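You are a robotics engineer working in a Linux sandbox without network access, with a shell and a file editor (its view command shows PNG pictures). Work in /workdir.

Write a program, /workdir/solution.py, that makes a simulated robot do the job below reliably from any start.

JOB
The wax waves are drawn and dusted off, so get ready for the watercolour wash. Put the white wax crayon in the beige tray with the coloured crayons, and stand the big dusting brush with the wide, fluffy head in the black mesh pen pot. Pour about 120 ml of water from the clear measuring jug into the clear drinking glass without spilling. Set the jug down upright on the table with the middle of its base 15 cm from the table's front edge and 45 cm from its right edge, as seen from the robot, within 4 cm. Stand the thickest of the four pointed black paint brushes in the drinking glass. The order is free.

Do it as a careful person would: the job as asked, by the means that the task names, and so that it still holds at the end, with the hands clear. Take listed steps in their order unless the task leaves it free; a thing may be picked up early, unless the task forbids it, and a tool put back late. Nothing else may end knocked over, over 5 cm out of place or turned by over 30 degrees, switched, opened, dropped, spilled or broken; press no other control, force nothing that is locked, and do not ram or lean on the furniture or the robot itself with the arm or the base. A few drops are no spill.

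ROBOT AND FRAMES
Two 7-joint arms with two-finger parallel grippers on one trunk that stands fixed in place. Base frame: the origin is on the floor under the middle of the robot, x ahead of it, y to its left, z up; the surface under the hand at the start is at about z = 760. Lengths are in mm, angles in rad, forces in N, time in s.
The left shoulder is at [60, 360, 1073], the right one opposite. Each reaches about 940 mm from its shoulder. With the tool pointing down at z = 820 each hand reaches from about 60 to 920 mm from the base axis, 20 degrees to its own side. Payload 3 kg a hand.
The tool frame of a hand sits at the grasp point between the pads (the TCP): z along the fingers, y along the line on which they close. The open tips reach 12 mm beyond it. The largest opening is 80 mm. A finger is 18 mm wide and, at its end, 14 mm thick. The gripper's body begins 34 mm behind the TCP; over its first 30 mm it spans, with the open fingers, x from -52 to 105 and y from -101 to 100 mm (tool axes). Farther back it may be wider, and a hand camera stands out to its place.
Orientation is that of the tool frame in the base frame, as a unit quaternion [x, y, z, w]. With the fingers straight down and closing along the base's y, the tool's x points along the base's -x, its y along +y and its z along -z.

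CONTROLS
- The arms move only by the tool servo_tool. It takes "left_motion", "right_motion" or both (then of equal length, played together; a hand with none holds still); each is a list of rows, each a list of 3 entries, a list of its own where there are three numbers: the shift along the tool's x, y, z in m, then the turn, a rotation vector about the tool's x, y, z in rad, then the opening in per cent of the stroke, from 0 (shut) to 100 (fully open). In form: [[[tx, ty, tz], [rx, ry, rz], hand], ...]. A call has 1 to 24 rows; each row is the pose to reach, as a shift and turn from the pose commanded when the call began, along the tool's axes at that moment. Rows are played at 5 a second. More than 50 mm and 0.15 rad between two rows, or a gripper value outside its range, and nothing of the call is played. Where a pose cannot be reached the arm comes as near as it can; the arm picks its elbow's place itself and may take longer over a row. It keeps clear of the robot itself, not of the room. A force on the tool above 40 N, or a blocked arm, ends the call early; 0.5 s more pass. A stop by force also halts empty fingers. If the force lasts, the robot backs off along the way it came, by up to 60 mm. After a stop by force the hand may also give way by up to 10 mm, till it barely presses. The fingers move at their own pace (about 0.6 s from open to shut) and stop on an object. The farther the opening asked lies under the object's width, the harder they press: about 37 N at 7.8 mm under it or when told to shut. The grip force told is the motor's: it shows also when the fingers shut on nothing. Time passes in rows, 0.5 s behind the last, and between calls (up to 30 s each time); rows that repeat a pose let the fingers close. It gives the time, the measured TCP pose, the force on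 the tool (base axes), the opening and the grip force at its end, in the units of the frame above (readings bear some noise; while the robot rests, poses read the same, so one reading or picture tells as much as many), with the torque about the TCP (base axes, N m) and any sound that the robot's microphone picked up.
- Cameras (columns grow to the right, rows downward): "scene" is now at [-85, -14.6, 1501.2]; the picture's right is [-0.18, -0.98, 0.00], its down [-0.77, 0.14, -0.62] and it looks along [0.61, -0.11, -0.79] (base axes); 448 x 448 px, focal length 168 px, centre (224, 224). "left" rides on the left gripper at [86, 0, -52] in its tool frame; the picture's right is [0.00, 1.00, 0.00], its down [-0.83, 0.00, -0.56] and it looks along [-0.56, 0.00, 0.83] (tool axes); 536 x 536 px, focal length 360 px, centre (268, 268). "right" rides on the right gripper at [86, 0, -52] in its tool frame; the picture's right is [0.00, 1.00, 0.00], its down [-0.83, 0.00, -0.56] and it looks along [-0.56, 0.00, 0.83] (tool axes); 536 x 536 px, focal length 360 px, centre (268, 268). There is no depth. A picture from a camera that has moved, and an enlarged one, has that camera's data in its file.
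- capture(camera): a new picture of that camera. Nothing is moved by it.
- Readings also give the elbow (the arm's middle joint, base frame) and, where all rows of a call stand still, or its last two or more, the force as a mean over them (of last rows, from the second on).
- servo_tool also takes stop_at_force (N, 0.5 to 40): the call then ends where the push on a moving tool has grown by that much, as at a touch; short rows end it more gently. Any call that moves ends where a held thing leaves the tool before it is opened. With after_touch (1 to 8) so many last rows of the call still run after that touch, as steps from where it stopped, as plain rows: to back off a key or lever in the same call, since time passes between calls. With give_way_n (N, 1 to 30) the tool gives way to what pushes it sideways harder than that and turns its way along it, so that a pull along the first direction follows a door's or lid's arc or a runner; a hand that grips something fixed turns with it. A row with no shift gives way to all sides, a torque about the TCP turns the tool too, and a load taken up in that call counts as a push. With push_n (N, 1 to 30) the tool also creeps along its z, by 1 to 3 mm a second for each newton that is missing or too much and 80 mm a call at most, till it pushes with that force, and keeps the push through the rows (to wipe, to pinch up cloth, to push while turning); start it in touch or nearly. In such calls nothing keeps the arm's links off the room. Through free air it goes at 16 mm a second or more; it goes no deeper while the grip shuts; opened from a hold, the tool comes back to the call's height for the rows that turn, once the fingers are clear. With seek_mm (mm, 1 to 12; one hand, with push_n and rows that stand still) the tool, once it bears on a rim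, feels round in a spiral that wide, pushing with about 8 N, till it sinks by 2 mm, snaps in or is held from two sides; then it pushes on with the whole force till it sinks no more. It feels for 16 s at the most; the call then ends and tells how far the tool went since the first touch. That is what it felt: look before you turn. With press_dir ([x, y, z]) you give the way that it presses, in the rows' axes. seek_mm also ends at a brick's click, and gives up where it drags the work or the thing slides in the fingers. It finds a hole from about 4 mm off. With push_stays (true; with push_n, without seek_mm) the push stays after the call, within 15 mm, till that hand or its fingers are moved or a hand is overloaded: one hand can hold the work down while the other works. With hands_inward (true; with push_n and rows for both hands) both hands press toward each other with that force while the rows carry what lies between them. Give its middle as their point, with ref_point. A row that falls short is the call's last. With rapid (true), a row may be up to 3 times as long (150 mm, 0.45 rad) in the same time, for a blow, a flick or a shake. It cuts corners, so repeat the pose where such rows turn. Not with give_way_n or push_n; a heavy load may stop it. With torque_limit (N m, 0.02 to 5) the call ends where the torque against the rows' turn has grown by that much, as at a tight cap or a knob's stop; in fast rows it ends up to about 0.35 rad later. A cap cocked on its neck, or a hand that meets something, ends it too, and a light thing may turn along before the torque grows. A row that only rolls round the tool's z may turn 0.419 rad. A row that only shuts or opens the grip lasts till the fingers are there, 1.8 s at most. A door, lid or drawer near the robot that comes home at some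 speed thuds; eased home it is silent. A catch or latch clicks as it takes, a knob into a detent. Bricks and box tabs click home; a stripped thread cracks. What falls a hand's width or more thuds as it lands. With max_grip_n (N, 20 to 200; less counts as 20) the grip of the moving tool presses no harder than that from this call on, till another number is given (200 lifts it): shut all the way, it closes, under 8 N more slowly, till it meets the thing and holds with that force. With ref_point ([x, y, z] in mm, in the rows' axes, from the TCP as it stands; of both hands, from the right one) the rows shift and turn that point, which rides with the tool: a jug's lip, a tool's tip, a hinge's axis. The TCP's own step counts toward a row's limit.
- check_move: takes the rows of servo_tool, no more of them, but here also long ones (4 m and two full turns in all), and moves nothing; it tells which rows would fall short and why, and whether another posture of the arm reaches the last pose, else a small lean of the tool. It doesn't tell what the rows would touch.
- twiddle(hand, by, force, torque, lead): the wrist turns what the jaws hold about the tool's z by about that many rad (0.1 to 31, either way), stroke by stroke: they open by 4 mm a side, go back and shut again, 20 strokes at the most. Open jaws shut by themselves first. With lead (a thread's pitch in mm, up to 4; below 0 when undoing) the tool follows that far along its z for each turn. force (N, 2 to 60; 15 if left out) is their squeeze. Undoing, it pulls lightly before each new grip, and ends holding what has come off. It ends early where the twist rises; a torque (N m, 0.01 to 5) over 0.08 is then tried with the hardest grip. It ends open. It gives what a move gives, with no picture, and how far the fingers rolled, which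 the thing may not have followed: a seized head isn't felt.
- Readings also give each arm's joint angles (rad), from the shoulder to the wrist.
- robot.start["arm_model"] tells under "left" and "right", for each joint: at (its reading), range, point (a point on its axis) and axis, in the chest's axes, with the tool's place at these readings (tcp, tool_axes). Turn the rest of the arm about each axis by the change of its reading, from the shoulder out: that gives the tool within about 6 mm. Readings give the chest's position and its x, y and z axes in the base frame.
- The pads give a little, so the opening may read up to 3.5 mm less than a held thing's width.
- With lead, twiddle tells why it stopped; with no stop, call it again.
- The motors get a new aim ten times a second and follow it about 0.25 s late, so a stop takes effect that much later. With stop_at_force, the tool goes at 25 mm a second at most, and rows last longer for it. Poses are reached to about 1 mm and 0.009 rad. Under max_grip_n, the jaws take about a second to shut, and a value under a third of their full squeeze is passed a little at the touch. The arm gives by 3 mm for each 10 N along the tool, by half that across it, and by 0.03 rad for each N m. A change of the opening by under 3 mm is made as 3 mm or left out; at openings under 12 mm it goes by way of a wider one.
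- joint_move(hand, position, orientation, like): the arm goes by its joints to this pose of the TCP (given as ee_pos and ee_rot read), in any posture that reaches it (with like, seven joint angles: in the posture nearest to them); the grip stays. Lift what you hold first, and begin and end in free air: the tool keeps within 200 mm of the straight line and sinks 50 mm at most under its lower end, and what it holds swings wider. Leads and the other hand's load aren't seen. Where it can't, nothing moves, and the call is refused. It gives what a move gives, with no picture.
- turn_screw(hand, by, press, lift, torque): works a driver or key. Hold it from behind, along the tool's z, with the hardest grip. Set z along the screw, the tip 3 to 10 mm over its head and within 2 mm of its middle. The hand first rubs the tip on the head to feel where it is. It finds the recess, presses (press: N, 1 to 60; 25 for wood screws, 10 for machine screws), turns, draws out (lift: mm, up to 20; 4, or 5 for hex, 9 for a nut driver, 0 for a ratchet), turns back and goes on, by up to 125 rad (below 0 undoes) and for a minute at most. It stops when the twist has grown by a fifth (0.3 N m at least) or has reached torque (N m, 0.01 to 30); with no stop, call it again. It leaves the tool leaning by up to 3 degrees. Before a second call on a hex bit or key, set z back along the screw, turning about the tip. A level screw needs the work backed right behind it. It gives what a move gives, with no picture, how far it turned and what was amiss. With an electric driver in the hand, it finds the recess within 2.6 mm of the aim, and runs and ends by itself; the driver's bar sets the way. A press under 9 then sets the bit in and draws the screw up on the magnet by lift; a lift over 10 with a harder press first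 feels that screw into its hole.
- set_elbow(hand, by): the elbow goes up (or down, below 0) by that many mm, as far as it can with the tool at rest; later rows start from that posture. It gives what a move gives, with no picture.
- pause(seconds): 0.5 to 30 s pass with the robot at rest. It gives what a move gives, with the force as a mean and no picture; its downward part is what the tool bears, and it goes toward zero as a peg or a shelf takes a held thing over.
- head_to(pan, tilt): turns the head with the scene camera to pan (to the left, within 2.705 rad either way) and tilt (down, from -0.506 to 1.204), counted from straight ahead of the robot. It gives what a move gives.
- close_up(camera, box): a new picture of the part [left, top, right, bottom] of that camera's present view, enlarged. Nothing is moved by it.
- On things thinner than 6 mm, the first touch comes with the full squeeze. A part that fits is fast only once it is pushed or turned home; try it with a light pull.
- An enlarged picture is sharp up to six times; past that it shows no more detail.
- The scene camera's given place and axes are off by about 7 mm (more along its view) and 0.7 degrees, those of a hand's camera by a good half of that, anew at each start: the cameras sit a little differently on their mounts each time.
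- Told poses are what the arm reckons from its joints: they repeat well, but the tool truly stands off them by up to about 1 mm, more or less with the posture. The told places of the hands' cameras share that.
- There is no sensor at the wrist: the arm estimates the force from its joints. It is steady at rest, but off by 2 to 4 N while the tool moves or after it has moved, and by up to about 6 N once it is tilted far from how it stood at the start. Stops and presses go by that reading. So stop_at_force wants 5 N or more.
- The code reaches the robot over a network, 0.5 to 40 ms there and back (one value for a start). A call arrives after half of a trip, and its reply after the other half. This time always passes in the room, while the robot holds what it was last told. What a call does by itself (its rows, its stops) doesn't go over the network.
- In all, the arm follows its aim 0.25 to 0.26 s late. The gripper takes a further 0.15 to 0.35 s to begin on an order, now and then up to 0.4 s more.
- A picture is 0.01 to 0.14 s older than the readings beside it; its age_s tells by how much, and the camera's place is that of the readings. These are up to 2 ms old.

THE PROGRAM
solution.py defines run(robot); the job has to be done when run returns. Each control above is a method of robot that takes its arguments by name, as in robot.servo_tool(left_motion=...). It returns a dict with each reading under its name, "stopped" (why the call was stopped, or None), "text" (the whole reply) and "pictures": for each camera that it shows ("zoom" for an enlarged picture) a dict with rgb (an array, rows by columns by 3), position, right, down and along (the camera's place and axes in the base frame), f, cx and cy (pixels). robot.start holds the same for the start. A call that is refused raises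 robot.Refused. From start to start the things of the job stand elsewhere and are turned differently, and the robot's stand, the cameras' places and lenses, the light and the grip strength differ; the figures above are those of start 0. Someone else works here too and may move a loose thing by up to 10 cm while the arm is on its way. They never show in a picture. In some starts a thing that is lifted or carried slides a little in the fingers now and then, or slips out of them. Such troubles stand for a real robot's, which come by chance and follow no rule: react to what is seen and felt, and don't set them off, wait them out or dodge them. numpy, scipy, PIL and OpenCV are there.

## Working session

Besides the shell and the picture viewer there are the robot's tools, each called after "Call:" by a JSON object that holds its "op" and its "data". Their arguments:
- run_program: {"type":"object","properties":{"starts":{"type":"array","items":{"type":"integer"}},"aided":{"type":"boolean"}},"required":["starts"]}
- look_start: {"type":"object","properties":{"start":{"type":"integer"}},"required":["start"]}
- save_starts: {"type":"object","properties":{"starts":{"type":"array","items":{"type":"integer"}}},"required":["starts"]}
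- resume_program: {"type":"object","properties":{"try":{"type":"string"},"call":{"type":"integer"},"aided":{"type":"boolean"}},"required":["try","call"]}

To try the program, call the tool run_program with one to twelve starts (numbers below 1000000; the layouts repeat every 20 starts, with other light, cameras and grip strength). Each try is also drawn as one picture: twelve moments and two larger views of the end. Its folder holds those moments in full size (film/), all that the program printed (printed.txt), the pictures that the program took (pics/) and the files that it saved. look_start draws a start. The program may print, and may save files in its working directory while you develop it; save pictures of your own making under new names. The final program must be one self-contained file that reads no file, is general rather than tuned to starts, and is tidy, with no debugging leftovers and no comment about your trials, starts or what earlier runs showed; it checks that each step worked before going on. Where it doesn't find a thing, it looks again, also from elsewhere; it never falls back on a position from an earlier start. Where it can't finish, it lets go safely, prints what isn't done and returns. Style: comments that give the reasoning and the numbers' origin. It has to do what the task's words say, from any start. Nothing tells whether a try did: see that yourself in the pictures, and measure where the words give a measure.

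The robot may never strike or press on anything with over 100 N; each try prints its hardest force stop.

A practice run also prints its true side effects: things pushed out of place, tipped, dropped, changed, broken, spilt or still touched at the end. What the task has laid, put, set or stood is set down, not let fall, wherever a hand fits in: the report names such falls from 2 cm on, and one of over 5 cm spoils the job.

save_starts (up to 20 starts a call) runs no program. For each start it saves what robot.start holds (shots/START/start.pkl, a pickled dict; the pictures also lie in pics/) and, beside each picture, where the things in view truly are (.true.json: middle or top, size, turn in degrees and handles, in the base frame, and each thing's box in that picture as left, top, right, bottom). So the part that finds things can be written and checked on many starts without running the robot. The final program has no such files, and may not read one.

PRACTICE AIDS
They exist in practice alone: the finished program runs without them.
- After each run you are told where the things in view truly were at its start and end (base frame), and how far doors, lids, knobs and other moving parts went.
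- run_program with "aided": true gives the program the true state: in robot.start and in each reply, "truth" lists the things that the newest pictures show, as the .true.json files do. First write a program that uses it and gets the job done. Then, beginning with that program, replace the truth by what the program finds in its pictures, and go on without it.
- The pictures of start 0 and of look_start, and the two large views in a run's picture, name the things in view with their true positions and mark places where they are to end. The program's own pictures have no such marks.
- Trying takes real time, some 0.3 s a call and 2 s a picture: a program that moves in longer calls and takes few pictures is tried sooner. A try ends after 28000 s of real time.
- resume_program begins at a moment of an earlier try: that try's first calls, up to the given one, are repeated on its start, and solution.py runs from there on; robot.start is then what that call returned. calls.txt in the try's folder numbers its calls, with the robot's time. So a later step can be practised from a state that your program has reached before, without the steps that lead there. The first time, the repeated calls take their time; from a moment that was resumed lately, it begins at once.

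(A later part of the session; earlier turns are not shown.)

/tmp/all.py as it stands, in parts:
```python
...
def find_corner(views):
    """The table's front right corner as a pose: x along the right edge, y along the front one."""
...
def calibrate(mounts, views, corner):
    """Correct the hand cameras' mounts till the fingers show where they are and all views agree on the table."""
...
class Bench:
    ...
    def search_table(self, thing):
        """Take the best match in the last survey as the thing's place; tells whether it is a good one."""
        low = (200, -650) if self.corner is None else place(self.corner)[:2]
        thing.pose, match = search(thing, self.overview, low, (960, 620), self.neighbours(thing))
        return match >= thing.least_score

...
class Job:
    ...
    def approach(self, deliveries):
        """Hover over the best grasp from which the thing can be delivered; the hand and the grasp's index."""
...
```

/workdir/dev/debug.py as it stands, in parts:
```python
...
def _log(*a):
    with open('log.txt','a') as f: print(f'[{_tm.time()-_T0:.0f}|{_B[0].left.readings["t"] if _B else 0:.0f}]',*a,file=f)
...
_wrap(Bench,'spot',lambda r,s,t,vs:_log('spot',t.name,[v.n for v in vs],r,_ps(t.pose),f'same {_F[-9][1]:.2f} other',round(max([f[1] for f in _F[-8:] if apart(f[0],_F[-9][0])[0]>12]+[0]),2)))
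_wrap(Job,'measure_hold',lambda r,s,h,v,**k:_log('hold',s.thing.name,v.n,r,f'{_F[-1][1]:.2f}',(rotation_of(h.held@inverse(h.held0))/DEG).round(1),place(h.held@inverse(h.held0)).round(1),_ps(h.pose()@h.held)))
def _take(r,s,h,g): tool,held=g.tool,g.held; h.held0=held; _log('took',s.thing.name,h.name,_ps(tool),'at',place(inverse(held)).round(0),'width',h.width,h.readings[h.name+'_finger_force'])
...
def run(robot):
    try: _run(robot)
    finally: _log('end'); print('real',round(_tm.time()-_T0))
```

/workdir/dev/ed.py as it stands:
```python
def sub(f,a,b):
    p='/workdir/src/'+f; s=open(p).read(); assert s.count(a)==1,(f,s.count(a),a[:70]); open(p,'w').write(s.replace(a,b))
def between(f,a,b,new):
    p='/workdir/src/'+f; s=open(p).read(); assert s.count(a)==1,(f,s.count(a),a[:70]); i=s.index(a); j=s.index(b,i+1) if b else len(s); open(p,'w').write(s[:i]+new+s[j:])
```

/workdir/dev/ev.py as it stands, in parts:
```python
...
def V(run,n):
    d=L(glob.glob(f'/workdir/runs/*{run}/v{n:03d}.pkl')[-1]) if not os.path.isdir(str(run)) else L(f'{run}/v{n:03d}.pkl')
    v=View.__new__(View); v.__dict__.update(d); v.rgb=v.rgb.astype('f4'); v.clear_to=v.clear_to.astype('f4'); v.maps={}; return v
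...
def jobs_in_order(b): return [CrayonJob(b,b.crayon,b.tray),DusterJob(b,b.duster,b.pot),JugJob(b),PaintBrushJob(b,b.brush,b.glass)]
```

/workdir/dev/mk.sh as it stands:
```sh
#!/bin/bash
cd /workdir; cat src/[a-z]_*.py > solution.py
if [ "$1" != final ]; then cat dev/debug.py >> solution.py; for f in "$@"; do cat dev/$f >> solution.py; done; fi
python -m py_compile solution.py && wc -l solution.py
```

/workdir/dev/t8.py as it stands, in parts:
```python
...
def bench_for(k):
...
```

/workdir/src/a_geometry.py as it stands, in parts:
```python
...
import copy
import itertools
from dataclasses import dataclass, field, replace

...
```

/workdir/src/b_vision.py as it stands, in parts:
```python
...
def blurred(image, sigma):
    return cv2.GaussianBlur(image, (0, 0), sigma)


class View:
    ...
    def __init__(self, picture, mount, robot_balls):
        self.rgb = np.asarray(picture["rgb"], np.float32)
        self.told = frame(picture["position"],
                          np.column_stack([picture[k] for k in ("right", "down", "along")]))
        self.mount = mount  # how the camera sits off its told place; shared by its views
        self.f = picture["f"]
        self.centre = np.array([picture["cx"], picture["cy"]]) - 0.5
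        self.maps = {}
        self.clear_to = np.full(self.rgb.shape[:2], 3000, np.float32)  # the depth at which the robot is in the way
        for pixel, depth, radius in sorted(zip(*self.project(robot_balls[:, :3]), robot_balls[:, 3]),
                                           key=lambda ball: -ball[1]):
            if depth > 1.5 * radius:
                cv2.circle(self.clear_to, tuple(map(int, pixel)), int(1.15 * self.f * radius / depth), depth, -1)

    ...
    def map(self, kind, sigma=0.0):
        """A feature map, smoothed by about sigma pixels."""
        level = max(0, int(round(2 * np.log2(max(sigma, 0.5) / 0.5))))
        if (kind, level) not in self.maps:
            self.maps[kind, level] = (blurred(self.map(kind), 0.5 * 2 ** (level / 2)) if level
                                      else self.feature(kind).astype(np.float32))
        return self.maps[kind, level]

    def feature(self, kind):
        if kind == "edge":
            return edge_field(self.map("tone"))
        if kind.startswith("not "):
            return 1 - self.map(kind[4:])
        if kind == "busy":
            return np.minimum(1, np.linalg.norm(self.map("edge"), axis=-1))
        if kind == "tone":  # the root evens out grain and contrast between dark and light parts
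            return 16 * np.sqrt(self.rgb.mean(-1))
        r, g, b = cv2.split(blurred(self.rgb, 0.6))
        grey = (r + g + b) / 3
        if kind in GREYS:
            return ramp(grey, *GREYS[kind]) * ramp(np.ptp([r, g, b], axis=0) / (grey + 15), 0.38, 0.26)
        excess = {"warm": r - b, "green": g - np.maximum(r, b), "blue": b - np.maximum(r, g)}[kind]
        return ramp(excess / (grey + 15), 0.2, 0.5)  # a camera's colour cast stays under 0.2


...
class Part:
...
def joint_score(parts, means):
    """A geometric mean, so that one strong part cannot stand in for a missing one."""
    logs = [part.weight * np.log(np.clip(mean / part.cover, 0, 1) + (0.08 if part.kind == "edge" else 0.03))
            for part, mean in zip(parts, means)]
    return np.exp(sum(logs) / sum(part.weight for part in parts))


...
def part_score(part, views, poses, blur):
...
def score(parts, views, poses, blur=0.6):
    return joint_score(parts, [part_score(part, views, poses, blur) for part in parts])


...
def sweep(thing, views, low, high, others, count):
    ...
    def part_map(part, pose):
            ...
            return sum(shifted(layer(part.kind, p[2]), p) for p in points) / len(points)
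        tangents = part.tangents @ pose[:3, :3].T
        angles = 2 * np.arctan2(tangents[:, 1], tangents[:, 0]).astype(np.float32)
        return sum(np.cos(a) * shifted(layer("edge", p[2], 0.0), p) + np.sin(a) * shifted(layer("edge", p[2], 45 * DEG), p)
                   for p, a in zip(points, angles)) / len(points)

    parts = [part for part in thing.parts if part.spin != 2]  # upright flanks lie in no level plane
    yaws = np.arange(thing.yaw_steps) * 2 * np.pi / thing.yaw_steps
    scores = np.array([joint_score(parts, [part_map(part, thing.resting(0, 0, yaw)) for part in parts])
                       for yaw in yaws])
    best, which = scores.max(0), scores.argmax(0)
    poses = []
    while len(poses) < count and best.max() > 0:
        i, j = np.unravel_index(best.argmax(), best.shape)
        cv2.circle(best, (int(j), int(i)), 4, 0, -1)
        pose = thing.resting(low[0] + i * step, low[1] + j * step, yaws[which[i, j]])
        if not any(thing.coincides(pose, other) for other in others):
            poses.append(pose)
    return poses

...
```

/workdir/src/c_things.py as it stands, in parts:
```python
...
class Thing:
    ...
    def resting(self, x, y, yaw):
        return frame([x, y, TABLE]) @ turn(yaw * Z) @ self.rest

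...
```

Call:
{"op": "run_program", "data": {"starts": [42,43,44,45,46,54,55,56,57,71]}}

```text
start 42: the program crashed; ended at 97 s after 42 calls; force stops 0; side effects: wax crayon is still touched; picture: runs/012_start42/film.png
truly, at the start (base frame, mm): white wax crayon middle [786.0, 105.0, 768.0], turned 93.0 degrees; crayon tray top [510.0, 157.0, 762.0], turned -79.0 degrees; soft dusting brush middle [381.0, 286.0, 770.0], turned 91.0 degrees; pen pot top [590.0, 340.0, 764.0], turned -90.0 degrees; measuring jug middle [502.0, -166.0, 832.0], turned -113.0 degrees; brush glass middle [354.0, 86.0, 806.0], turned -6.0 degrees; front of the craft table top [455.0, 50.0, 760.0], turned -90.0 degrees; thick paint brush middle [605.0, 130.0, 766.0], turned 86.0 degrees; pen pot middle [590.0, 340.0, 809.0], turned -90.0 degrees; mixing flap middle [668.0, -121.0, 771.0], turned to 180.0 degrees (shut 0.0, open 180.0); brown paint pan middle [705.0, -177.0, 766.0], turned -101.0 degrees; dark indigo paint pan middle [708.0, -161.0, 766.0], turned -101.0 degrees; pink paint pan middle [711.0, -145.0, 766.0], turned -101.0 degrees; orange pan of yellow paint middle [715.0, -122.0, 766.0], turned -101.0 degrees; dark violet paint pan middle [719.0, -104.0, 766.0], turned -101.0 degrees; watercolour tin middle [731.0, -133.0, 766.0], turned -101.0 degrees
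truly, at the end (base frame, mm): white wax crayon middle [519.0, 128.0, 848.0], turned 49.0 degrees; crayon tray top [510.0, 157.0, 762.0], turned -79.0 degrees; soft dusting brush middle [381.0, 286.0, 770.0], turned 91.0 degrees; pen pot top [590.0, 340.0, 764.0], turned -90.0 degrees; measuring jug middle [502.0, -166.0, 832.0], turned -113.0 degrees; brush glass middle [354.0, 86.0, 806.0], turned -6.0 degrees; front of the craft table top [455.0, 50.0, 760.0], turned -90.0 degrees; thick paint brush middle [605.0, 130.0, 766.0], turned 86.0 degrees; brush glass top [354.0, 86.0, 772.0], turned -6.0 degrees; crayon tray middle [510.0, 157.0, 769.0], turned -79.0 degrees; green wax crayon middle [507.0, 175.0, 766.0], turned 11.0 degrees; blue wax crayon middle [504.0, 186.0, 766.0], turned 12.0 degrees; red wax crayon middle [502.0, 197.0, 766.0], turned 11.0 degrees; orange wax crayon middle [500.0, 209.0, 766.0], turned 12.0 degrees; yellow wax crayon middle [498.0, 220.0, 766.0], turned 11.0 degrees; pen pot middle [590.0, 340.0, 809.0], turned -90.0 degrees
truly, parts that move: mixing flap turns from 0 (shut) to 180 (open) degrees: 180 at the start, 180 to 180 on the way, 180 at the end
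real 629
Traceback (most recent call last):
  File "solution.py", line 1655, in run
    try: _run(robot)
         ~~~~^^^^^^^
  File "solution.py", line 1612, in run
    if attempt(robot, job.run, 5):
       ~~~~~~~^^^^^^^^^^^^^^^^^^^
  File "solution.py", line 1596, in attempt
    step()
    ~~~~^^
  File "solution.py", line 1359, in run
    _, path, window = self.line_up(hand, self.deliveries, self.watch, self.home)
                      ~~~~~~~~~~~~^^^^^^^^^^^^^^^^^^^^^^^^^^^^^^^^^^^^^^^^^^^^^^
  File "solution.py", line 1223, in line_up
    home_seen, hold_seen = home is None or bench.spot(home, [view]), self.measure_hold(hand, view)
                                                                     ~~~~~~~~~~~~~~~~~^^^^^^^^^^^^
  File "solution.py", line 1347, in measure_hold
    super().measure_hold(hand, hand.look(), widely)
    ~~~~~~~~~~~~~~~~~~~~^^^^^^^^^^^^^^^^^^^^^^^^^^^
  File "solution.py", line 1631, in w
    r=f(*a,**k); after(r,*a,**k); return r
                 ~~~~~^^^^^^^^^^
TypeError: <lambda>() takes 4 positional arguments but 5 were given

start 43: the program crashed; ended at 174 s after 75 calls; force stops 0; side effects: wax crayon is still touched; picture: runs/012_start43/film.png
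truly, at the start (base frame, mm): white wax crayon middle [736.0, 5.0, 768.0], turned 93.0 degrees; crayon tray top [344.0, 272.0, 762.0], turned -69.0 degrees; soft dusting brush middle [347.0, -41.0, 770.0], turned 68.0 degrees; measuring jug middle [393.0, -295.0, 832.0], turned 72.0 degrees; brush glass middle [477.0, -46.0, 806.0], turned 32.0 degrees; front of the craft table top [405.0, -50.0, 760.0], turned -90.0 degrees; thick paint brush middle [562.0, -9.0, 766.0], turned -86.0 degrees; pen pot middle [528.0, 253.0, 809.0], turned -165.0 degrees; medium paint brush middle [701.0, 184.0, 765.0], turned 0.0 degrees; fine paint brush middle [672.0, 173.0, 763.0], turned 4.0 degrees; thin paint brush middle [692.0, 165.0, 764.0], turned 7.0 degrees; narrow brush towel middle [711.0, 178.0, 760.0], its own corners [[596.0, 216.0, 760.0], [598.0, 136.0, 760.0], [827.0, 141.0, 762.0], [825.0, 220.0, 761.0]], 100% lying open; brown paint pan middle [655.0, -277.0, 766.0], turned -101.0 degrees; practice card middle [660.0, 340.0, 760.0], turned -86.0 degrees; dark indigo paint pan middle [658.0, -261.0, 766.0], turned -101.0 degrees; dark green paint pan middle [690.0, -282.0, 766.0], turned -101.0 degrees
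truly, at the end (base frame, mm): white wax crayon middle [354.0, 245.0, 849.0], turned -17.0 degrees; crayon tray top [344.0, 272.0, 762.0], turned -69.0 degrees; soft dusting brush middle [347.0, -41.0, 770.0], turned 68.0 degrees; pen pot top [528.0, 253.0, 764.0], turned -165.0 degrees; thick paint brush middle [562.0, -9.0, 766.0], turned -86.0 degrees; crayon tray middle [344.0, 272.0, 769.0], turned -69.0 degrees; green wax crayon middle [338.0, 289.0, 766.0], turned 21.0 degrees; blue wax crayon middle [334.0, 300.0, 766.0], turned 22.0 degrees; red wax crayon middle [330.0, 310.0, 766.0], turned 21.0 degrees; orange wax crayon middle [326.0, 321.0, 766.0], turned 22.0 degrees; yellow wax crayon middle [322.0, 332.0, 766.0], turned 21.0 degrees; pen pot middle [528.0, 253.0, 809.0], turned -165.0 degrees; fine paint brush middle [672.0, 173.0, 763.0], turned 4.0 degrees; practice card middle [660.0, 340.0, 760.0], turned -86.0 degrees; thin paint brush middle [692.0, 165.0, 764.0], turned 7.0 degrees; medium paint brush middle [701.0, 184.0, 765.0], turned 0.0 degrees
truly, parts that move: mixing flap turns from 0 (shut) to 180 (open) degrees: 180 at the start, 180 to 180 on the way, 180 at the end
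real 820
Traceback (most recent call last):
  File "solution.py", line 1655, in run
    try: _run(robot)
         ~~~~^^^^^^^
  File "solution.py", line 1612, in run
    if attempt(robot, job.run, 5):
       ~~~~~~~^^^^^^^^^^^^^^^^^^^
  File "solution.py", line 1596, in attempt
    step()
    ~~~~^^
  File "solution.py", line 1359, in run
    _, path, window = self.line_up(hand, self.deliveries, self.watch, self.home)
                      ~~~~~~~~~~~~^^^^^^^^^^^^^^^^^^^^^^^^^^^^^^^^^^^^^^^^^^^^^^
  File "solution.py", line 1223, in line_up
    home_seen, hold_seen = home is None or bench.spot(home, [view]), self.measure_hold(hand, view)
                                                                     ~~~~~~~~~~~~~~~~~^^^^^^^^^^^^
  File "solution.py", line 1347, in measure_hold
    super().measure_hold(hand, hand.look(), widely)
    ~~~~~~~~~~~~~~~~~~~~^^^^^^^^^^^^^^^^^^^^^^^^^^^
  File "solution.py", line 1631, in w
    r=f(*a,**k); after(r,*a,**k); return r
                 ~~~~~^^^^^^^^^^
TypeError: <lambda>() takes 4 positional arguments but 5 were given

start 44: the program did not end by itself; ended at 55 s after 23 calls; force stops 0; side effects: none; picture: runs/012_start44/film.png
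truly, at the start (base frame, mm): white wax crayon middle [686.0, 55.0, 768.0], turned 93.0 degrees; crayon tray top [346.0, 40.0, 762.0], turned -40.0 degrees; soft dusting brush middle [329.0, 284.0, 770.0], turned -12.0 degrees; pen pot top [475.0, 401.0, 764.0], turned 104.0 degrees; measuring jug middle [430.0, -230.0, 832.0], turned -155.0 degrees; brush glass middle [261.0, -115.0, 806.0], turned 106.0 degrees; front of the craft table top [355.0, 0.0, 760.0], turned -90.0 degrees; thick paint brush middle [537.0, 67.0, 766.0], turned 73.0 degrees; brush glass top [261.0, -115.0, 772.0], turned 106.0 degrees; mixing flap middle [568.0, -171.0, 771.0], turned to 180.0 degrees (shut 0.0, open 180.0); pink paint pan middle [611.0, -195.0, 766.0], turned -101.0 degrees; dark indigo paint pan middle [608.0, -211.0, 766.0], turned -101.0 degrees; orange pan of yellow paint middle [615.0, -172.0, 766.0], turned -101.0 degrees; brown paint pan middle [605.0, -227.0, 766.0], turned -101.0 degrees; dark violet paint pan middle [619.0, -154.0, 766.0], turned -101.0 degrees; red paint pan middle [643.0, -212.0, 766.0], turned -101.0 degrees
truly, at the end (base frame, mm): white wax crayon middle [686.0, 55.0, 768.0], turned 93.0 degrees; crayon tray top [346.0, 40.0, 762.0], turned -40.0 degrees; soft dusting brush middle [329.0, 284.0, 770.0], turned -12.0 degrees; pen pot top [475.0, 401.0, 764.0], turned 104.0 degrees; measuring jug middle [430.0, -230.0, 832.0], turned -155.0 degrees; brush glass middle [261.0, -115.0, 806.0], turned 106.0 degrees; front of the craft table top [355.0, 0.0, 760.0], turned -90.0 degrees; thick paint brush middle [537.0, 67.0, 766.0], turned 73.0 degrees; left-edge tape strip middle [686.0, 99.0, 764.0], turned -166.0 degrees; thin paint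 brush middle [642.0, 215.0, 764.0], turned 7.0 degrees; fine paint brush middle [622.0, 224.0, 763.0], turned 4.0 degrees; bottom-edge tape strip middle [629.0, 30.0, 764.0], turned -76.0 degrees; medium paint brush middle [651.0, 234.0, 765.0], turned 0.0 degrees; watercolour card middle [697.0, 46.0, 764.0], turned -76.0 degrees; small craft mat middle [699.0, 46.0, 762.0], turned -76.0 degrees; narrow brush towel middle [661.0, 228.0, 760.0], its own corners [[546.0, 266.0, 760.0], [548.0, 186.0, 760.0], [777.0, 191.0, 762.0], [775.0, 270.0, 761.0]], 100% lying open
truly, parts that move: mixing flap turns from 0 (shut) to 180 (open) degrees: 180 at the start, 180 to 180 on the way, 180 at the end; heat tool switch slides from 0 (shut) to 12 (open) mm: 0 at the start, 0 to 0 on the way, 0 at the end

start 45: the program did not end by itself; ended at 26 s after 22 calls; force stops 0; side effects: none; picture: runs/012_start45/film.png
truly, at the start (base frame, mm): white wax crayon middle [786.0, 5.0, 768.0], turned 93.0 degrees; crayon tray top [447.0, 237.0, 762.0], turned 66.0 degrees; soft dusting brush middle [362.0, 15.0, 770.0], turned 104.0 degrees; pen pot top [590.0, 240.0, 764.0], turned -90.0 degrees; measuring jug middle [413.0, -336.0, 832.0], turned -39.0 degrees; brush glass middle [481.0, -13.0, 806.0], turned 151.0 degrees; front of the craft table top [455.0, -50.0, 760.0], turned -90.0 degrees; thick paint brush middle [603.0, -34.0, 766.0], turned 75.0 degrees; pen pot middle [590.0, 240.0, 809.0], turned -90.0 degrees; green wax crayon middle [440.0, 220.0, 766.0], turned 156.0 degrees; blue wax crayon middle [435.0, 210.0, 766.0], turned 158.0 degrees; crayon tray middle [447.0, 237.0, 769.0], turned 66.0 degrees; red wax crayon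 middle [431.0, 199.0, 766.0], turned 156.0 degrees; orange wax crayon middle [426.0, 189.0, 766.0], turned 158.0 degrees; yellow wax crayon middle [421.0, 178.0, 766.0], turned 156.0 degrees; mixing flap middle [668.0, -221.0, 771.0], turned to 180.0 degrees (shut 0.0, open 180.0)
truly, at the end (base frame, mm): white wax crayon middle [786.0, 5.0, 768.0], turned 93.0 degrees; crayon tray top [447.0, 237.0, 762.0], turned 66.0 degrees; soft dusting brush middle [362.0, 15.0, 770.0], turned 104.0 degrees; pen pot top [590.0, 240.0, 764.0], turned -90.0 degrees; measuring jug middle [413.0, -336.0, 832.0], turned -39.0 degrees; brush glass middle [481.0, -13.0, 806.0], turned 151.0 degrees; front of the craft table top [455.0, -50.0, 760.0], turned -90.0 degrees; thick paint brush middle [603.0, -34.0, 766.0], turned 75.0 degrees; pen pot middle [590.0, 240.0, 809.0], turned -90.0 degrees; fine paint brush middle [722.0, 173.0, 763.0], turned 4.0 degrees; thin paint brush middle [742.0, 165.0, 764.0], turned 7.0 degrees; medium paint brush middle [751.0, 184.0, 765.0], turned 0.0 degrees; narrow brush towel middle [761.0, 178.0, 760.0], its own corners [[646.0, 216.0, 760.0], [648.0, 136.0, 760.0], [877.0, 141.0, 762.0], [875.0, 220.0, 761.0]], 100% lying open; left-edge tape strip middle [786.0, 49.0, 764.0], turned -167.0 degrees; bottom-edge tape strip middle [729.0, -20.0, 764.0], turned -76.0 degrees; watercolour card middle [797.0, -4.0, 764.0], turned -76.0 degrees
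truly, parts that move: mixing flap turns from 0 (shut) to 180 (open) degrees: 180 at the start, 180 to 180 on the way, 180 at the end

start 46: the program did not end by itself; ended at 27 s after 22 calls; force stops 0; side effects: none; picture: runs/012_start46/film.png
truly, at the start (base frame, mm): white wax crayon middle [736.0, 55.0, 768.0], turned 93.0 degrees; crayon tray top [471.0, 125.0, 762.0], turned 80.0 degrees; soft dusting brush middle [310.0, 237.0, 770.0], turned 73.0 degrees; pen pot top [540.0, 290.0, 764.0], turned -90.0 degrees; measuring jug middle [476.0, -374.0, 832.0], turned 6.0 degrees; brush glass middle [491.0, -71.0, 806.0], turned -146.0 degrees; front of the craft table top [405.0, 0.0, 760.0], turned -90.0 degrees; thick paint brush middle [570.0, 99.0, 766.0], turned -90.0 degrees; pen pot middle [540.0, 290.0, 809.0], turned -90.0 degrees; crayon tray middle [471.0, 125.0, 769.0], turned 80.0 degrees; green wax crayon middle [468.0, 107.0, 766.0], turned 170.0 degrees; blue wax crayon middle [466.0, 96.0, 766.0], turned 172.0 degrees; red wax crayon middle [464.0, 84.0, 766.0], turned 170.0 degrees; orange wax crayon middle [462.0, 73.0, 766.0], turned 172.0 degrees; yellow wax crayon middle [460.0, 62.0, 766.0], turned 170.0 degrees; brown paint pan middle [655.0, -227.0, 766.0], turned -101.0 degrees
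truly, at the end (base frame, mm): white wax crayon middle [736.0, 55.0, 768.0], turned 93.0 degrees; crayon tray top [471.0, 125.0, 762.0], turned 80.0 degrees; soft dusting brush middle [310.0, 237.0, 770.0], turned 73.0 degrees; measuring jug middle [476.0, -374.0, 832.0], turned 6.0 degrees; brush glass middle [491.0, -71.0, 806.0], turned -146.0 degrees; front of the craft table top [405.0, 0.0, 760.0], turned -90.0 degrees; thick paint brush middle [570.0, 99.0, 766.0], turned -90.0 degrees; thin paint brush middle [692.0, 215.0, 764.0], turned 7.0 degrees; fine paint brush middle [672.0, 223.0, 763.0], turned 4.0 degrees; left-edge tape strip middle [736.0, 99.0, 764.0], turned -167.0 degrees; bottom-edge tape strip middle [679.0, 30.0, 764.0], turned -76.0 degrees; medium paint brush middle [701.0, 234.0, 765.0], turned 0.0 degrees; pen pot middle [540.0, 290.0, 809.0], turned -90.0 degrees; narrow brush towel middle [711.0, 228.0, 760.0], its own corners [[596.0, 266.0, 760.0], [598.0, 186.0, 760.0], [827.0, 191.0, 762.0], [825.0, 270.0, 761.0]], 100% lying open; watercolour card middle [747.0, 46.0, 764.0], turned -76.0 degrees; small craft mat middle [749.0, 46.0, 762.0], turned -76.0 degrees
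truly, parts that move: mixing flap turns from 0 (shut) to 180 (open) degrees: 180 at the start, 180 to 180 on the way, 180 at the end; heat tool switch slides from 0 (shut) to 12 (open) mm: 0 at the start, 0 to 0 on the way, 0 at the end

start 54: the program crashed; ended at 72 s after 41 calls; force stops 0; side effects: wax crayon is still touched; picture: runs/012_start54/film.png
truly, at the start (base frame, mm): white wax crayon middle [836.0, 205.0, 768.0], turned 93.0 degrees; crayon tray top [565.0, 284.0, 762.0], turned 15.0 degrees; soft dusting brush middle [423.0, -16.0, 770.0], turned 91.0 degrees; pen pot top [640.0, 440.0, 764.0], turned -90.0 degrees; measuring jug middle [603.0, 3.0, 832.0], turned -168.0 degrees; brush glass middle [404.0, 158.0, 806.0], turned 14.0 degrees; front of the craft table top [505.0, 150.0, 760.0], turned -90.0 degrees; thick paint brush middle [670.0, 249.0, 766.0], turned -90.0 degrees; yellow wax crayon middle [503.0, 267.0, 766.0], turned 105.0 degrees; orange wax crayon middle [514.0, 270.0, 766.0], turned 107.0 degrees; red wax crayon middle [526.0, 273.0, 766.0], turned 105.0 degrees; blue wax crayon middle [537.0, 276.0, 766.0], turned 107.0 degrees; green wax crayon middle [548.0, 279.0, 766.0], turned 105.0 degrees; crayon tray middle [565.0, 284.0, 769.0], turned 15.0 degrees; pen pot middle [640.0, 440.0, 809.0], turned -90.0 degrees; brown paint pan middle [755.0, -77.0, 766.0], turned -101.0 degrees
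truly, at the end (base frame, mm): white wax crayon middle [594.0, 287.0, 849.0], turned 67.0 degrees; crayon tray top [565.0, 284.0, 762.0], turned 15.0 degrees; soft dusting brush middle [423.0, -16.0, 770.0], turned 91.0 degrees; pen pot top [640.0, 440.0, 764.0], turned -90.0 degrees; measuring jug middle [603.0, 3.0, 832.0], turned -168.0 degrees; brush glass middle [404.0, 158.0, 806.0], turned 14.0 degrees; front of the craft table top [505.0, 150.0, 760.0], turned -90.0 degrees; thick paint brush middle [670.0, 249.0, 766.0], turned -90.0 degrees; brush glass top [404.0, 158.0, 772.0], turned 14.0 degrees; crayon tray middle [565.0, 284.0, 769.0], turned 15.0 degrees; green wax crayon middle [548.0, 279.0, 766.0], turned 105.0 degrees; blue wax crayon middle [537.0, 276.0, 766.0], turned 107.0 degrees; red wax crayon middle [526.0, 273.0, 766.0], turned 105.0 degrees; orange wax crayon middle [514.0, 270.0, 766.0], turned 107.0 degrees; yellow wax crayon middle [503.0, 267.0, 766.0], turned 105.0 degrees; pen pot middle [640.0, 440.0, 809.0], turned -90.0 degrees
truly, parts that move: mixing flap turns from 0 (shut) to 180 (open) degrees: 180 at the start, 180 to 180 on the way, 180 at the end
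real 590
Traceback (most recent call last):
  File "solution.py", line 1655, in run
    try: _run(robot)
         ~~~~^^^^^^^
  File "solution.py", line 1612, in run
    if attempt(robot, job.run, 5):
       ~~~~~~~^^^^^^^^^^^^^^^^^^^
  File "solution.py", line 1596, in attempt
    step()
    ~~~~^^
  File "solution.py", line 1359, in run
    _, path, window = self.line_up(hand, self.deliveries, self.watch, self.home)
                      ~~~~~~~~~~~~^^^^^^^^^^^^^^^^^^^^^^^^^^^^^^^^^^^^^^^^^^^^^^
  File "solution.py", line 1223, in line_up
    home_seen, hold_seen = home is None or bench.spot(home, [view]), self.measure_hold(hand, view)
                                                                     ~~~~~~~~~~~~~~~~~^^^^^^^^^^^^
  File "solution.py", line 1347, in measure_hold
    super().measure_hold(hand, hand.look(), widely)
    ~~~~~~~~~~~~~~~~~~~~^^^^^^^^^^^^^^^^^^^^^^^^^^^
  File "solution.py", line 1631, in w
    r=f(*a,**k); after(r,*a,**k); return r
                 ~~~~~^^^^^^^^^^
TypeError: <lambda>() takes 4 positional arguments but 5 were given

start 55: the program crashed; ended at 74 s after 42 calls; force stops 0; side effects: wax crayon is still touched; picture: runs/012_start55/film.png
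truly, at the start (base frame, mm): white wax crayon middle [686.0, 55.0, 768.0], turned 93.0 degrees; crayon tray top [439.0, 107.0, 762.0], turned -87.0 degrees; soft dusting brush middle [265.0, 192.0, 770.0], turned 69.0 degrees; pen pot top [490.0, 290.0, 764.0], turned -90.0 degrees; measuring jug middle [388.0, -318.0, 832.0], turned -46.0 degrees; brush glass middle [319.0, -43.0, 806.0], turned 1.0 degrees; front of the craft table top [355.0, 0.0, 760.0], turned -90.0 degrees; thick paint brush middle [520.0, 99.0, 766.0], turned -90.0 degrees; pen pot middle [490.0, 290.0, 809.0], turned -90.0 degrees; brown paint pan middle [605.0, -227.0, 766.0], turned -101.0 degrees; mixing flap middle [568.0, -171.0, 771.0], turned to 180.0 degrees (shut 0.0, open 180.0); dark indigo paint pan middle [608.0, -211.0, 766.0], turned -101.0 degrees; yellow wax crayon middle [436.0, 171.0, 766.0], turned 3.0 degrees; dark green paint pan middle [640.0, -232.0, 766.0], turned -101.0 degrees; pink paint pan middle [611.0, -195.0, 766.0], turned -101.0 degrees; orange wax crayon middle [437.0, 159.0, 766.0], turned 4.0 degrees
truly, at the end (base frame, mm): white wax crayon middle [441.0, 78.0, 848.0], turned 144.0 degrees; crayon tray top [439.0, 107.0, 762.0], turned -87.0 degrees; soft dusting brush middle [265.0, 192.0, 770.0], turned 69.0 degrees; pen pot top [490.0, 290.0, 764.0], turned -90.0 degrees; measuring jug middle [388.0, -318.0, 832.0], turned -46.0 degrees; brush glass middle [319.0, -43.0, 806.0], turned 1.0 degrees; front of the craft table top [355.0, 0.0, 760.0], turned -90.0 degrees; thick paint brush middle [520.0, 99.0, 766.0], turned -90.0 degrees; brush glass top [319.0, -43.0, 772.0], turned 1.0 degrees; crayon tray middle [439.0, 107.0, 769.0],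 turned -87.0 degrees; green wax crayon middle [438.0, 125.0, 766.0], turned 3.0 degrees; blue wax crayon middle [438.0, 136.0, 766.0], turned 4.0 degrees; red wax crayon middle [437.0, 148.0, 766.0], turned 3.0 degrees; orange wax crayon middle [437.0, 159.0, 766.0], turned 4.0 degrees; yellow wax crayon middle [436.0, 171.0, 766.0], turned 3.0 degrees; bottom-edge tape strip middle [629.0, 30.0, 764.0], turned -76.0 degrees
truly, parts that move: mixing flap turns from 0 (shut) to 180 (open) degrees: 180 at the start, 180 to 180 on the way, 180 at the end; heat tool switch slides from 0 (shut) to 12 (open) mm: 0 at the start, 0 to 0 on the way, 0 at the end
real 637
Traceback (most recent call last):
  File "solution.py", line 1655, in run
    try: _run(robot)
         ~~~~^^^^^^^
  File "solution.py", line 1612, in run
    if attempt(robot, job.run, 5):
       ~~~~~~~^^^^^^^^^^^^^^^^^^^
  File "solution.py", line 1596, in attempt
    step()
    ~~~~^^
  File "solution.py", line 1359, in run
    _, path, window = self.line_up(hand, self.deliveries, self.watch, self.home)
                      ~~~~~~~~~~~~^^^^^^^^^^^^^^^^^^^^^^^^^^^^^^^^^^^^^^^^^^^^^^
  File "solution.py", line 1223, in line_up
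    home_seen, hold_seen = home is None or bench.spot(home, [view]), self.measure_hold(hand, view)
                                                                     ~~~~~~~~~~~~~~~~~^^^^^^^^^^^^
  File "solution.py", line 1347, in measure_hold
    super().measure_hold(hand, hand.look(), widely)
    ~~~~~~~~~~~~~~~~~~~~^^^^^^^^^^^^^^^^^^^^^^^^^^^
  File "solution.py", line 1631, in w
    r=f(*a,**k); after(r,*a,**k); return r
                 ~~~~~^^^^^^^^^^
TypeError: <lambda>() takes 4 positional arguments but 5 were given

start 56: the program did not end by itself; ended at 39 s after 27 calls; force stops 0; side effects: none; picture: runs/012_start56/film.png
truly, at the start (base frame, mm): white wax crayon middle [786.0, 5.0, 768.0], turned 93.0 degrees; crayon tray top [381.0, 258.0, 762.0], turned -1.0 degrees; soft dusting brush middle [380.0, 30.0, 770.0], turned -90.0 degrees; pen pot top [586.0, 251.0, 764.0], turned -172.0 degrees; measuring jug middle [534.0, -350.0, 832.0], turned 167.0 degrees; brush glass middle [456.0, -73.0, 806.0], turned -170.0 degrees; front of the craft table top [455.0, -50.0, 760.0], turned -90.0 degrees; thick paint brush middle [592.0, -91.0, 766.0], turned 115.0 degrees; pen pot middle [586.0, 251.0, 809.0], turned -172.0 degrees; mixing flap middle [668.0, -221.0, 771.0], turned to 180.0 degrees (shut 0.0, open 180.0); crayon tray middle [381.0, 258.0, 769.0], turned -1.0 degrees; green wax crayon middle [363.0, 258.0, 766.0], turned 89.0 degrees; fine paint brush middle [722.0, 173.0, 763.0], turned 4.0 degrees; blue wax crayon middle [352.0, 258.0, 766.0], turned 91.0 degrees; brown paint pan middle [705.0, -277.0, 766.0], turned -101.0 degrees; dark indigo paint pan middle [708.0, -261.0, 766.0], turned -101.0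 degrees
truly, at the end (base frame, mm): white wax crayon middle [786.0, 5.0, 768.0], turned 93.0 degrees; crayon tray top [381.0, 258.0, 762.0], turned -1.0 degrees; soft dusting brush middle [380.0, 30.0, 770.0], turned -90.0 degrees; pen pot top [586.0, 251.0, 764.0], turned -172.0 degrees; measuring jug middle [534.0, -350.0, 832.0], turned 167.0 degrees; brush glass middle [456.0, -73.0, 806.0], turned -170.0 degrees; front of the craft table top [455.0, -50.0, 760.0], turned -90.0 degrees; thick paint brush middle [592.0, -91.0, 766.0], turned 115.0 degrees; watercolour card middle [797.0, -4.0, 764.0], turned -76.0 degrees; small craft mat middle [799.0, -4.0, 762.0], turned -76.0 degrees; large craft mat middle [793.0, -13.0, 761.0], turned -88.0 degrees; left-edge tape strip middle [786.0, 49.0, 764.0], turned -167.0 degrees; bottom-edge tape strip middle [729.0, -20.0, 764.0], turned -76.0 degrees; right-edge tape strip middle [811.0, -57.0, 764.0], turned -166.0 degrees; top-edge tape strip middle [864.0, 12.0, 764.0], turned -76.0 degrees; narrow brush towel middle [761.0, 178.0, 760.0], its own corners [[646.0, 216.0, 760.0], [648.0, 136.0, 760.0], [877.0, 141.0, 762.0], [875.0, 220.0, 761.0]], 100% lying open
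truly, parts that move: mixing flap turns from 0 (shut) to 180 (open) degrees: 180 at the start, 180 to 180 on the way, 180 at the end

start 57: the program crashed; ended at 84 s after 44 calls; force stops 0; side effects: wax crayon is still touched; picture: runs/012_start57/film.png
truly, at the start (base frame, mm): white wax crayon middle [786.0, 5.0, 768.0], turned 93.0 degrees; crayon tray top [452.0, 254.0, 762.0], turned 2.0 degrees; soft dusting brush middle [380.0, 30.0, 770.0], turned -90.0 degrees; pen pot top [589.0, 326.0, 764.0], turned 83.0 degrees; measuring jug middle [429.0, -416.0, 832.0], turned 177.0 degrees; brush glass middle [525.0, -96.0, 806.0], turned 101.0 degrees; front of the craft table top [455.0, -50.0, 760.0], turned -90.0 degrees; thick paint brush middle [588.0, 108.0, 766.0], turned -88.0 degrees; pen pot middle [589.0, 326.0, 809.0], turned 83.0 degrees; practice card middle [710.0, 340.0, 760.0], turned -86.0 degrees; fine paint brush middle [722.0, 173.0, 763.0], turned 4.0 degrees; medium paint brush middle [751.0, 184.0, 765.0], turned 0.0 degrees; thin paint brush middle [742.0, 165.0, 764.0], turned 7.0 degrees; mixing flap middle [668.0, -221.0, 771.0], turned to 180.0 degrees (shut 0.0, open 180.0); narrow brush towel middle [761.0, 178.0, 760.0], its own corners [[646.0, 216.0, 760.0], [648.0, 136.0, 760.0], [877.0, 141.0, 762.0], [875.0, 220.0, 761.0]], 100% lying open; crayon tray middle [452.0, 254.0, 769.0], turned 2.0 degrees
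truly, at the end (base frame, mm): white wax crayon middle [483.0, 255.0, 849.0], turned -126.0 degrees; crayon tray top [452.0, 254.0, 762.0], turned 2.0 degrees; soft dusting brush middle [380.0, 30.0, 770.0], turned -90.0 degrees; pen pot top [589.0, 326.0, 764.0], turned 83.0 degrees; brush glass middle [525.0, -96.0, 806.0], turned 101.0 degrees; thick paint brush middle [588.0, 108.0, 766.0], turned -88.0 degrees; crayon tray middle [452.0, 254.0, 769.0], turned 2.0 degrees; green wax crayon middle [434.0, 253.0, 766.0], turned 92.0 degrees; blue wax crayon middle [423.0, 253.0, 766.0], turned 94.0 degrees; red wax crayon middle [411.0, 252.0, 766.0], turned 92.0 degrees; orange wax crayon middle [400.0, 252.0, 766.0], turned 94.0 degrees; yellow wax crayon middle [388.0, 251.0, 766.0], turned 92.0 degrees; pen pot middle [589.0, 326.0, 809.0], turned 83.0 degrees; practice card middle [710.0, 340.0, 760.0], turned -86.0 degrees; fine paint brush middle [722.0, 173.0, 763.0], turned 4.0 degrees; thin paint brush middle [742.0, 165.0, 764.0], turned 7.0 degrees
truly, parts that move: mixing flap turns from 0 (shut) to 180 (open) degrees: 180 at the start, 180 to 180 on the way, 180 at the end
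real 665
Traceback (most recent call last):
  File "solution.py", line 1655, in run
    try: _run(robot)
         ~~~~^^^^^^^
  File "solution.py", line 1612, in run
    if attempt(robot, job.run, 5):
       ~~~~~~~^^^^^^^^^^^^^^^^^^^
  File "solution.py", line 1596, in attempt
    step()
    ~~~~^^
  File "solution.py", line 1359, in run
    _, path, window = self.line_up(hand, self.deliveries, self.watch, self.home)
                      ~~~~~~~~~~~~^^^^^^^^^^^^^^^^^^^^^^^^^^^^^^^^^^^^^^^^^^^^^^
  File "solution.py", line 1223, in line_up
    home_seen, hold_seen = home is None or bench.spot(home, [view]), self.measure_hold(hand, view)
                                                                     ~~~~~~~~~~~~~~~~~^^^^^^^^^^^^
  File "solution.py", line 1347, in measure_hold
    super().measure_hold(hand, hand.look(), widely)
    ~~~~~~~~~~~~~~~~~~~~^^^^^^^^^^^^^^^^^^^^^^^^^^^
  File "solution.py", line 1631, in w
    r=f(*a,**k); after(r,*a,**k); return r
                 ~~~~~^^^^^^^^^^
TypeError: <lambda>() takes 4 positional arguments but 5 were given

start 71: the program crashed; ended at 136 s after 43 calls; force stops 0; side effects: wax crayon is still touched; picture: runs/012_start71/film.png
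truly, at the start (base frame, mm): white wax crayon middle [836.0, 55.0, 768.0], turned 93.0 degrees; crayon tray top [439.0, 293.0, 762.0], turned -91.0 degrees; soft dusting brush middle [394.0, -22.0, 770.0], turned 87.0 degrees; pen pot top [642.0, 315.0, 764.0], turned 92.0 degrees; measuring jug middle [564.0, -221.0, 832.0], turned 94.0 degrees; brush glass middle [483.0, -29.0, 806.0], turned -173.0 degrees; front of the craft table top [505.0, 0.0, 760.0], turned -90.0 degrees; thick paint brush middle [670.0, 99.0, 766.0], turned -90.0 degrees; brush glass top [483.0, -29.0, 772.0], turned -173.0 degrees; pen pot middle [642.0, 315.0, 809.0], turned 92.0 degrees; mixing flap middle [718.0, -171.0, 771.0], turned to 180.0 degrees (shut 0.0, open 180.0); brown paint pan middle [755.0, -227.0, 766.0], turned -101.0 degrees; dark indigo paint pan middle [758.0, -211.0, 766.0], turned -101.0 degrees; pink paint pan middle [761.0, -195.0, 766.0], turned -101.0 degrees; crayon tray middle [439.0, 293.0, 769.0], turned -91.0 degrees; orange pan of yellow paint middle [765.0, -172.0, 766.0], turned -101.0 degrees
truly, at the end (base frame, mm): white wax crayon middle [440.0, 264.0, 848.0], turned 37.0 degrees; crayon tray top [439.0, 293.0, 762.0], turned -91.0 degrees; soft dusting brush middle [394.0, -22.0, 770.0], turned 87.0 degrees; pen pot top [642.0, 315.0, 764.0], turned 92.0 degrees; thick paint brush middle [670.0, 99.0, 766.0], turned -90.0 degrees; crayon tray middle [439.0, 293.0, 769.0], turned -91.0 degrees; green wax crayon middle [439.0, 311.0, 766.0], turned -1.0 degrees; blue wax crayon middle [440.0, 322.0, 766.0], turned 0.0 degrees; red wax crayon middle [440.0, 334.0, 766.0], turned -1.0 degrees; orange wax crayon middle [440.0, 345.0, 766.0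], turned 0.0 degrees; yellow wax crayon middle [440.0, 357.0, 766.0], turned -1.0 degrees; pen pot middle [642.0, 315.0, 809.0], turned 92.0 degrees; fine paint brush middle [772.0, 224.0, 763.0], turned 4.0 degrees; thin paint brush middle [792.0, 215.0, 764.0], turned 7.0 degrees; medium paint brush middle [801.0, 234.0, 765.0], turned 0.0 degrees; narrow brush towel middle [811.0, 228.0, 760.0], its own corners [[696.0, 266.0, 760.0], [698.0, 186.0, 760.0], [927.0, 191.0, 762.0], [925.0, 270.0, 761.0]], 100% lying open
truly, parts that move: mixing flap turns from 0 (shut) to 180 (open) degrees: 180 at the start, 180 to 180 on the way, 180 at the end
real 683
Traceback (most recent call last):
  File "solution.py", line 1655, in run
    try: _run(robot)
         ~~~~^^^^^^^
  File "solution.py", line 1612, in run
    if attempt(robot, job.run, 5):
       ~~~~~~~^^^^^^^^^^^^^^^^^^^
  File "solution.py", line 1596, in attempt
    step()
    ~~~~^^
  File "solution.py", line 1359, in run
    _, path, window = self.line_up(hand, self.deliveries, self.watch, self.home)
                      ~~~~~~~~~~~~^^^^^^^^^^^^^^^^^^^^^^^^^^^^^^^^^^^^^^^^^^^^^^
  File "solution.py", line 1223, in line_up
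    home_seen, hold_seen = home is None or bench.spot(home, [view]), self.measure_hold(hand, view)
                                                                     ~~~~~~~~~~~~~~~~~^^^^^^^^^^^^
  File "solution.py", line 1347, in measure_hold
    super().measure_hold(hand, hand.look(), widely)
    ~~~~~~~~~~~~~~~~~~~~^^^^^^^^^^^^^^^^^^^^^^^^^^^
  File "solution.py", line 1631, in w
    r=f(*a,**k); after(r,*a,**k); return r
                 ~~~~~^^^^^^^^^^
TypeError: <lambda>() takes 4 positional arguments but 5 were given
```

```bash
cd /workdir/dev; cat /sys/fs/cgroup/memory.max /sys/fs/cgroup/memory.events 2>/dev/null; free -m | head -2; nproc; cat /sys/fs/cgroup/cpu.max 2>/dev/null; head -3 ../runs/012_start4[35]/log.txt | cut -c1-100
cat > t11.py <<'EOF'
from t8 import *
import resource
def mem(s): print(s,resource.getrusage(0).ru_maxrss//1024,'MB',round(time.process_time(),1),'s')
b=bench_for(2); mem('start'); m={'left':b.left.mount,'right':b.right.mount}
vs=[V('012_start42',n) for n in range(7)]
for v in vs: v.mount=m[v.cam]
c=find_corner(vs)[0]; mem('corner'); calibrate(list(m.values()),vs,c); mem('cal'); b.overview=vs
for t in b.things: t.pose=None
for t in b.things: b.search_table(t); mem(t.name)
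for j in jobs_in_order(b): j.approach(j.deliveries); mem(j.title)
EOF
python t11.py
```

```text
               total        used        free      shared  buff/cache   available
Mem:            3984         359        3641          13         202        3625
2
==> ../runs/012_start43/log.txt <==
[464|32] survey 7 (270.2,-797.4,760.0 y0 t0)
[468|32] table tray True (344.1,273.4,760.0 y-69 t0) [1.05 1.01 0.9 ]
[470|32] table pen pot True (527.1,254.5,760.0 y0 t0) [0.86 0.85 0.55]

==> ../runs/012_start45/log.txt <==
[70|26] survey 7 (321.1,-798.4,760.0 y0 t0)
[76|26] table tray True (447.7,235.5,760.0 y66 t0) [1.03 1.03 1.02]
[77|26] table pen pot True (589.9,240.4,760.0 y0 t0) [0.84 0.52 0.49]
start 93 MB 0.6 s
corner 279 MB 1.1 s
cal 577 MB 5.1 s
tray 577 MB 7.3 s
pen pot 577 MB 8.5 s
jug 577 MB 11.2 s
glass 577 MB 12.5 s
dusting brush 609 MB 16.4 s
thick paint brush 662 MB 19.8 s
white crayon 662 MB 22.5 s
put the white crayon in the tray 662 MB 23.5 s
stand the dusting brush in the pen pot 662 MB 24.9 s
pour the water and set the jug down at its place 662 MB 25.1 s
stand the thick paint brush in the glass 662 MB 26.5 s
```

```bash
cd /workdir/dev; cat > tmp_e.py <<'EOF'
from ed import *
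f='b_vision.py'
sub('a_geometry.py','import itertools\n','import functools\nimport itertools\n')
sub(f,"        self.maps = {}\n","")
between(f,"        level = max(0, int(round","    def feature",'''        return self.smoothed(kind, max(0, int(round(2 * np.log2(max(sigma, 0.5) / 0.5)))))

    @functools.lru_cache(maxsize=56)
    def smoothed(self, kind, level):
        return blurred(self.map(kind), 0.5 * 2 ** (level / 2)) if level else self.feature(kind).astype(np.float32)

''')
sub(f,"    return joint_score(parts, [part_score(part, views, poses, blur) for part in parts])\n",'''    return np.concatenate([joint_score(parts, [part_score(part, views, batch, blur) for part in parts])
                           for batch in np.array_split(poses, 1 + len(poses) // 500)])
''')
between(f,"    scores = np.array([joint_score","    poses = []",'''    best = which = 0
    for index, yaw in enumerate(yaws):
        scores = joint_score(parts, [part_map(part, thing.resting(0, 0, yaw)) for part in parts])
        best, which = np.maximum(best, scores), np.where(scores > best, index, which)
''')
s=open('debug.py').read().replace("lambda r,s,h,v,**k:_log('hold'","lambda r,s,h,v,*a,**k:_log('hold'").replace("r=f(*a,**k); after(r,*a,**k); return r","""r=f(*a,**k)
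        try: after(r,*a,**k)
        except Exception as e: _log('debug error',name,repr(e))
        return r""").replace("    finally: _log('end'); print('real',round(_tm.time()-_T0))","    except Exception as e: _log('CRASH',_tb.format_exc()); print('CRASH',repr(e))\n    import resource; _log('end',resource.getrusage(0).ru_maxrss//1024,'MB',round(_tm.process_time()))"); open('debug.py','w').write(s)
EOF
python tmp_e.py; python t11.py; ./mk.sh; cat ../runs/012_start{42,43,54,55,57,71}/log.txt | grep -v 'table\|survey\|best\|end' | cut -c1-110
```

```text
start 94 MB 0.5 s
corner 230 MB 1.0 s
cal 273 MB 4.3 s
tray 288 MB 15.7 s
pen pot 288 MB 17.0 s
jug 288 MB 19.5 s
glass 288 MB 20.7 s
dusting brush 288 MB 27.3 s
thick paint brush 288 MB 37.4 s
white crayon 288 MB 46.9 s
put the white crayon in the tray 288 MB 47.8 s
stand the dusting brush in the pen pot 288 MB 49.2 s
pour the water and set the jug down at its place 288 MB 49.4 s
stand the thick paint brush in the glass 288 MB 50.6 s
1662 solution.py
[545|65] spot white crayon [7] True (786.7,104.1,767.0 y93 t0) same 0.95 other 0.75
[572|78] felt left 4.2 (787.1,105.0,777.3 y93 t15) [0.8, -0.3, 1.1]
[591|84] took white crayon left (786.6,105.3,779.1 y93 t15) at [ 1.  0. 12.] width 7.6 22.3
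[626|96] spot tray [8] True (511.0,153.6,760.0 y-79 t0) same 0.90 other 0.66
[568|75] spot white crayon [7] False (867.1,266.2,767.0 y-9 t0) same 0.75 other 0.79
[589|85] spot white crayon [8] False (867.1,266.2,767.0 y-9 t0) same 0.74 other 0.76
[590|85] spot white crayon [7, 8] False (867.1,266.2,767.0 y-9 t0) same 0.73 other 0.75
[721|136] spot white crayon [16] True (735.1,5.1,767.0 y94 t0) same 0.93 other 0.77
[756|151] felt left 5.1 (735.3,8.0,778.8 y-86 t25) [1.4, 1.7, 0.0]
[773|156] took white crayon left (734.8,9.1,779.9 y-86 t25) at [ 4.  0. 13.] width 7.4 25.0
[817|172] spot tray [17] True (343.4,270.0,760.0 y-70 t0) same 0.94 other 0.73
[504|40] spot white crayon [7] True (835.2,206.9,767.0 y93 t0) same 0.92 other 0.84
[551|59] took white crayon left (835.1,208.2,779.1 y-87 t15) at [ 1. -0. 12.] width 7.4 23.7
[587|71] spot tray [8] True (566.5,282.2,760.0 y16 t0) same 0.95 other 0.73
[542|40] spot white crayon [7] True (685.5,52.6,767.0 y93 t0) same 0.98 other 0.82
[572|54] felt left 4.9 (686.3,46.6,777.9 y93 t15) [1.3, -0.4, 1.4]
[594|60] took white crayon left (685.7,47.3,779.1 y93 t15) at [-5.  0. 12.] width 7.3 37.0
[635|73] spot tray [8] True (439.5,104.9,760.0 y-88 t0) same 0.95 other 0.72
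[537|38] spot white crayon [7] True (786.2,4.7,767.0 y93 t0) same 0.97 other 0.77
[565|52] felt left 4.9 (785.8,12.0,779.1 y-87 t35) [-0.3, 0.8, 2.9]
[587|57] took white crayon left (785.8,11.9,780.2 y-87 t35) at [ 7. -0. 13.] width 7.8 23.2
[661|83] spot tray [8] True (452.1,251.0,760.0 y2 t0) same 0.85 other 0.43
[254|39] spot white crayon [7] True (835.7,55.1,767.0 y93 t0) same 0.97 other 0.84
[610|114] felt left 4.6 (835.6,66.6,778.6 y-87 t45) [2.2, -1.3, 4.1]
[634|120] took white crayon left (835.1,66.2,780.0 y-87 t45) at [11. -0. 13.] width 7.5 35.6
[681|134] spot tray [8] True (437.0,292.2,760.0 y-91 t0) same 0.94 other 0.7
```

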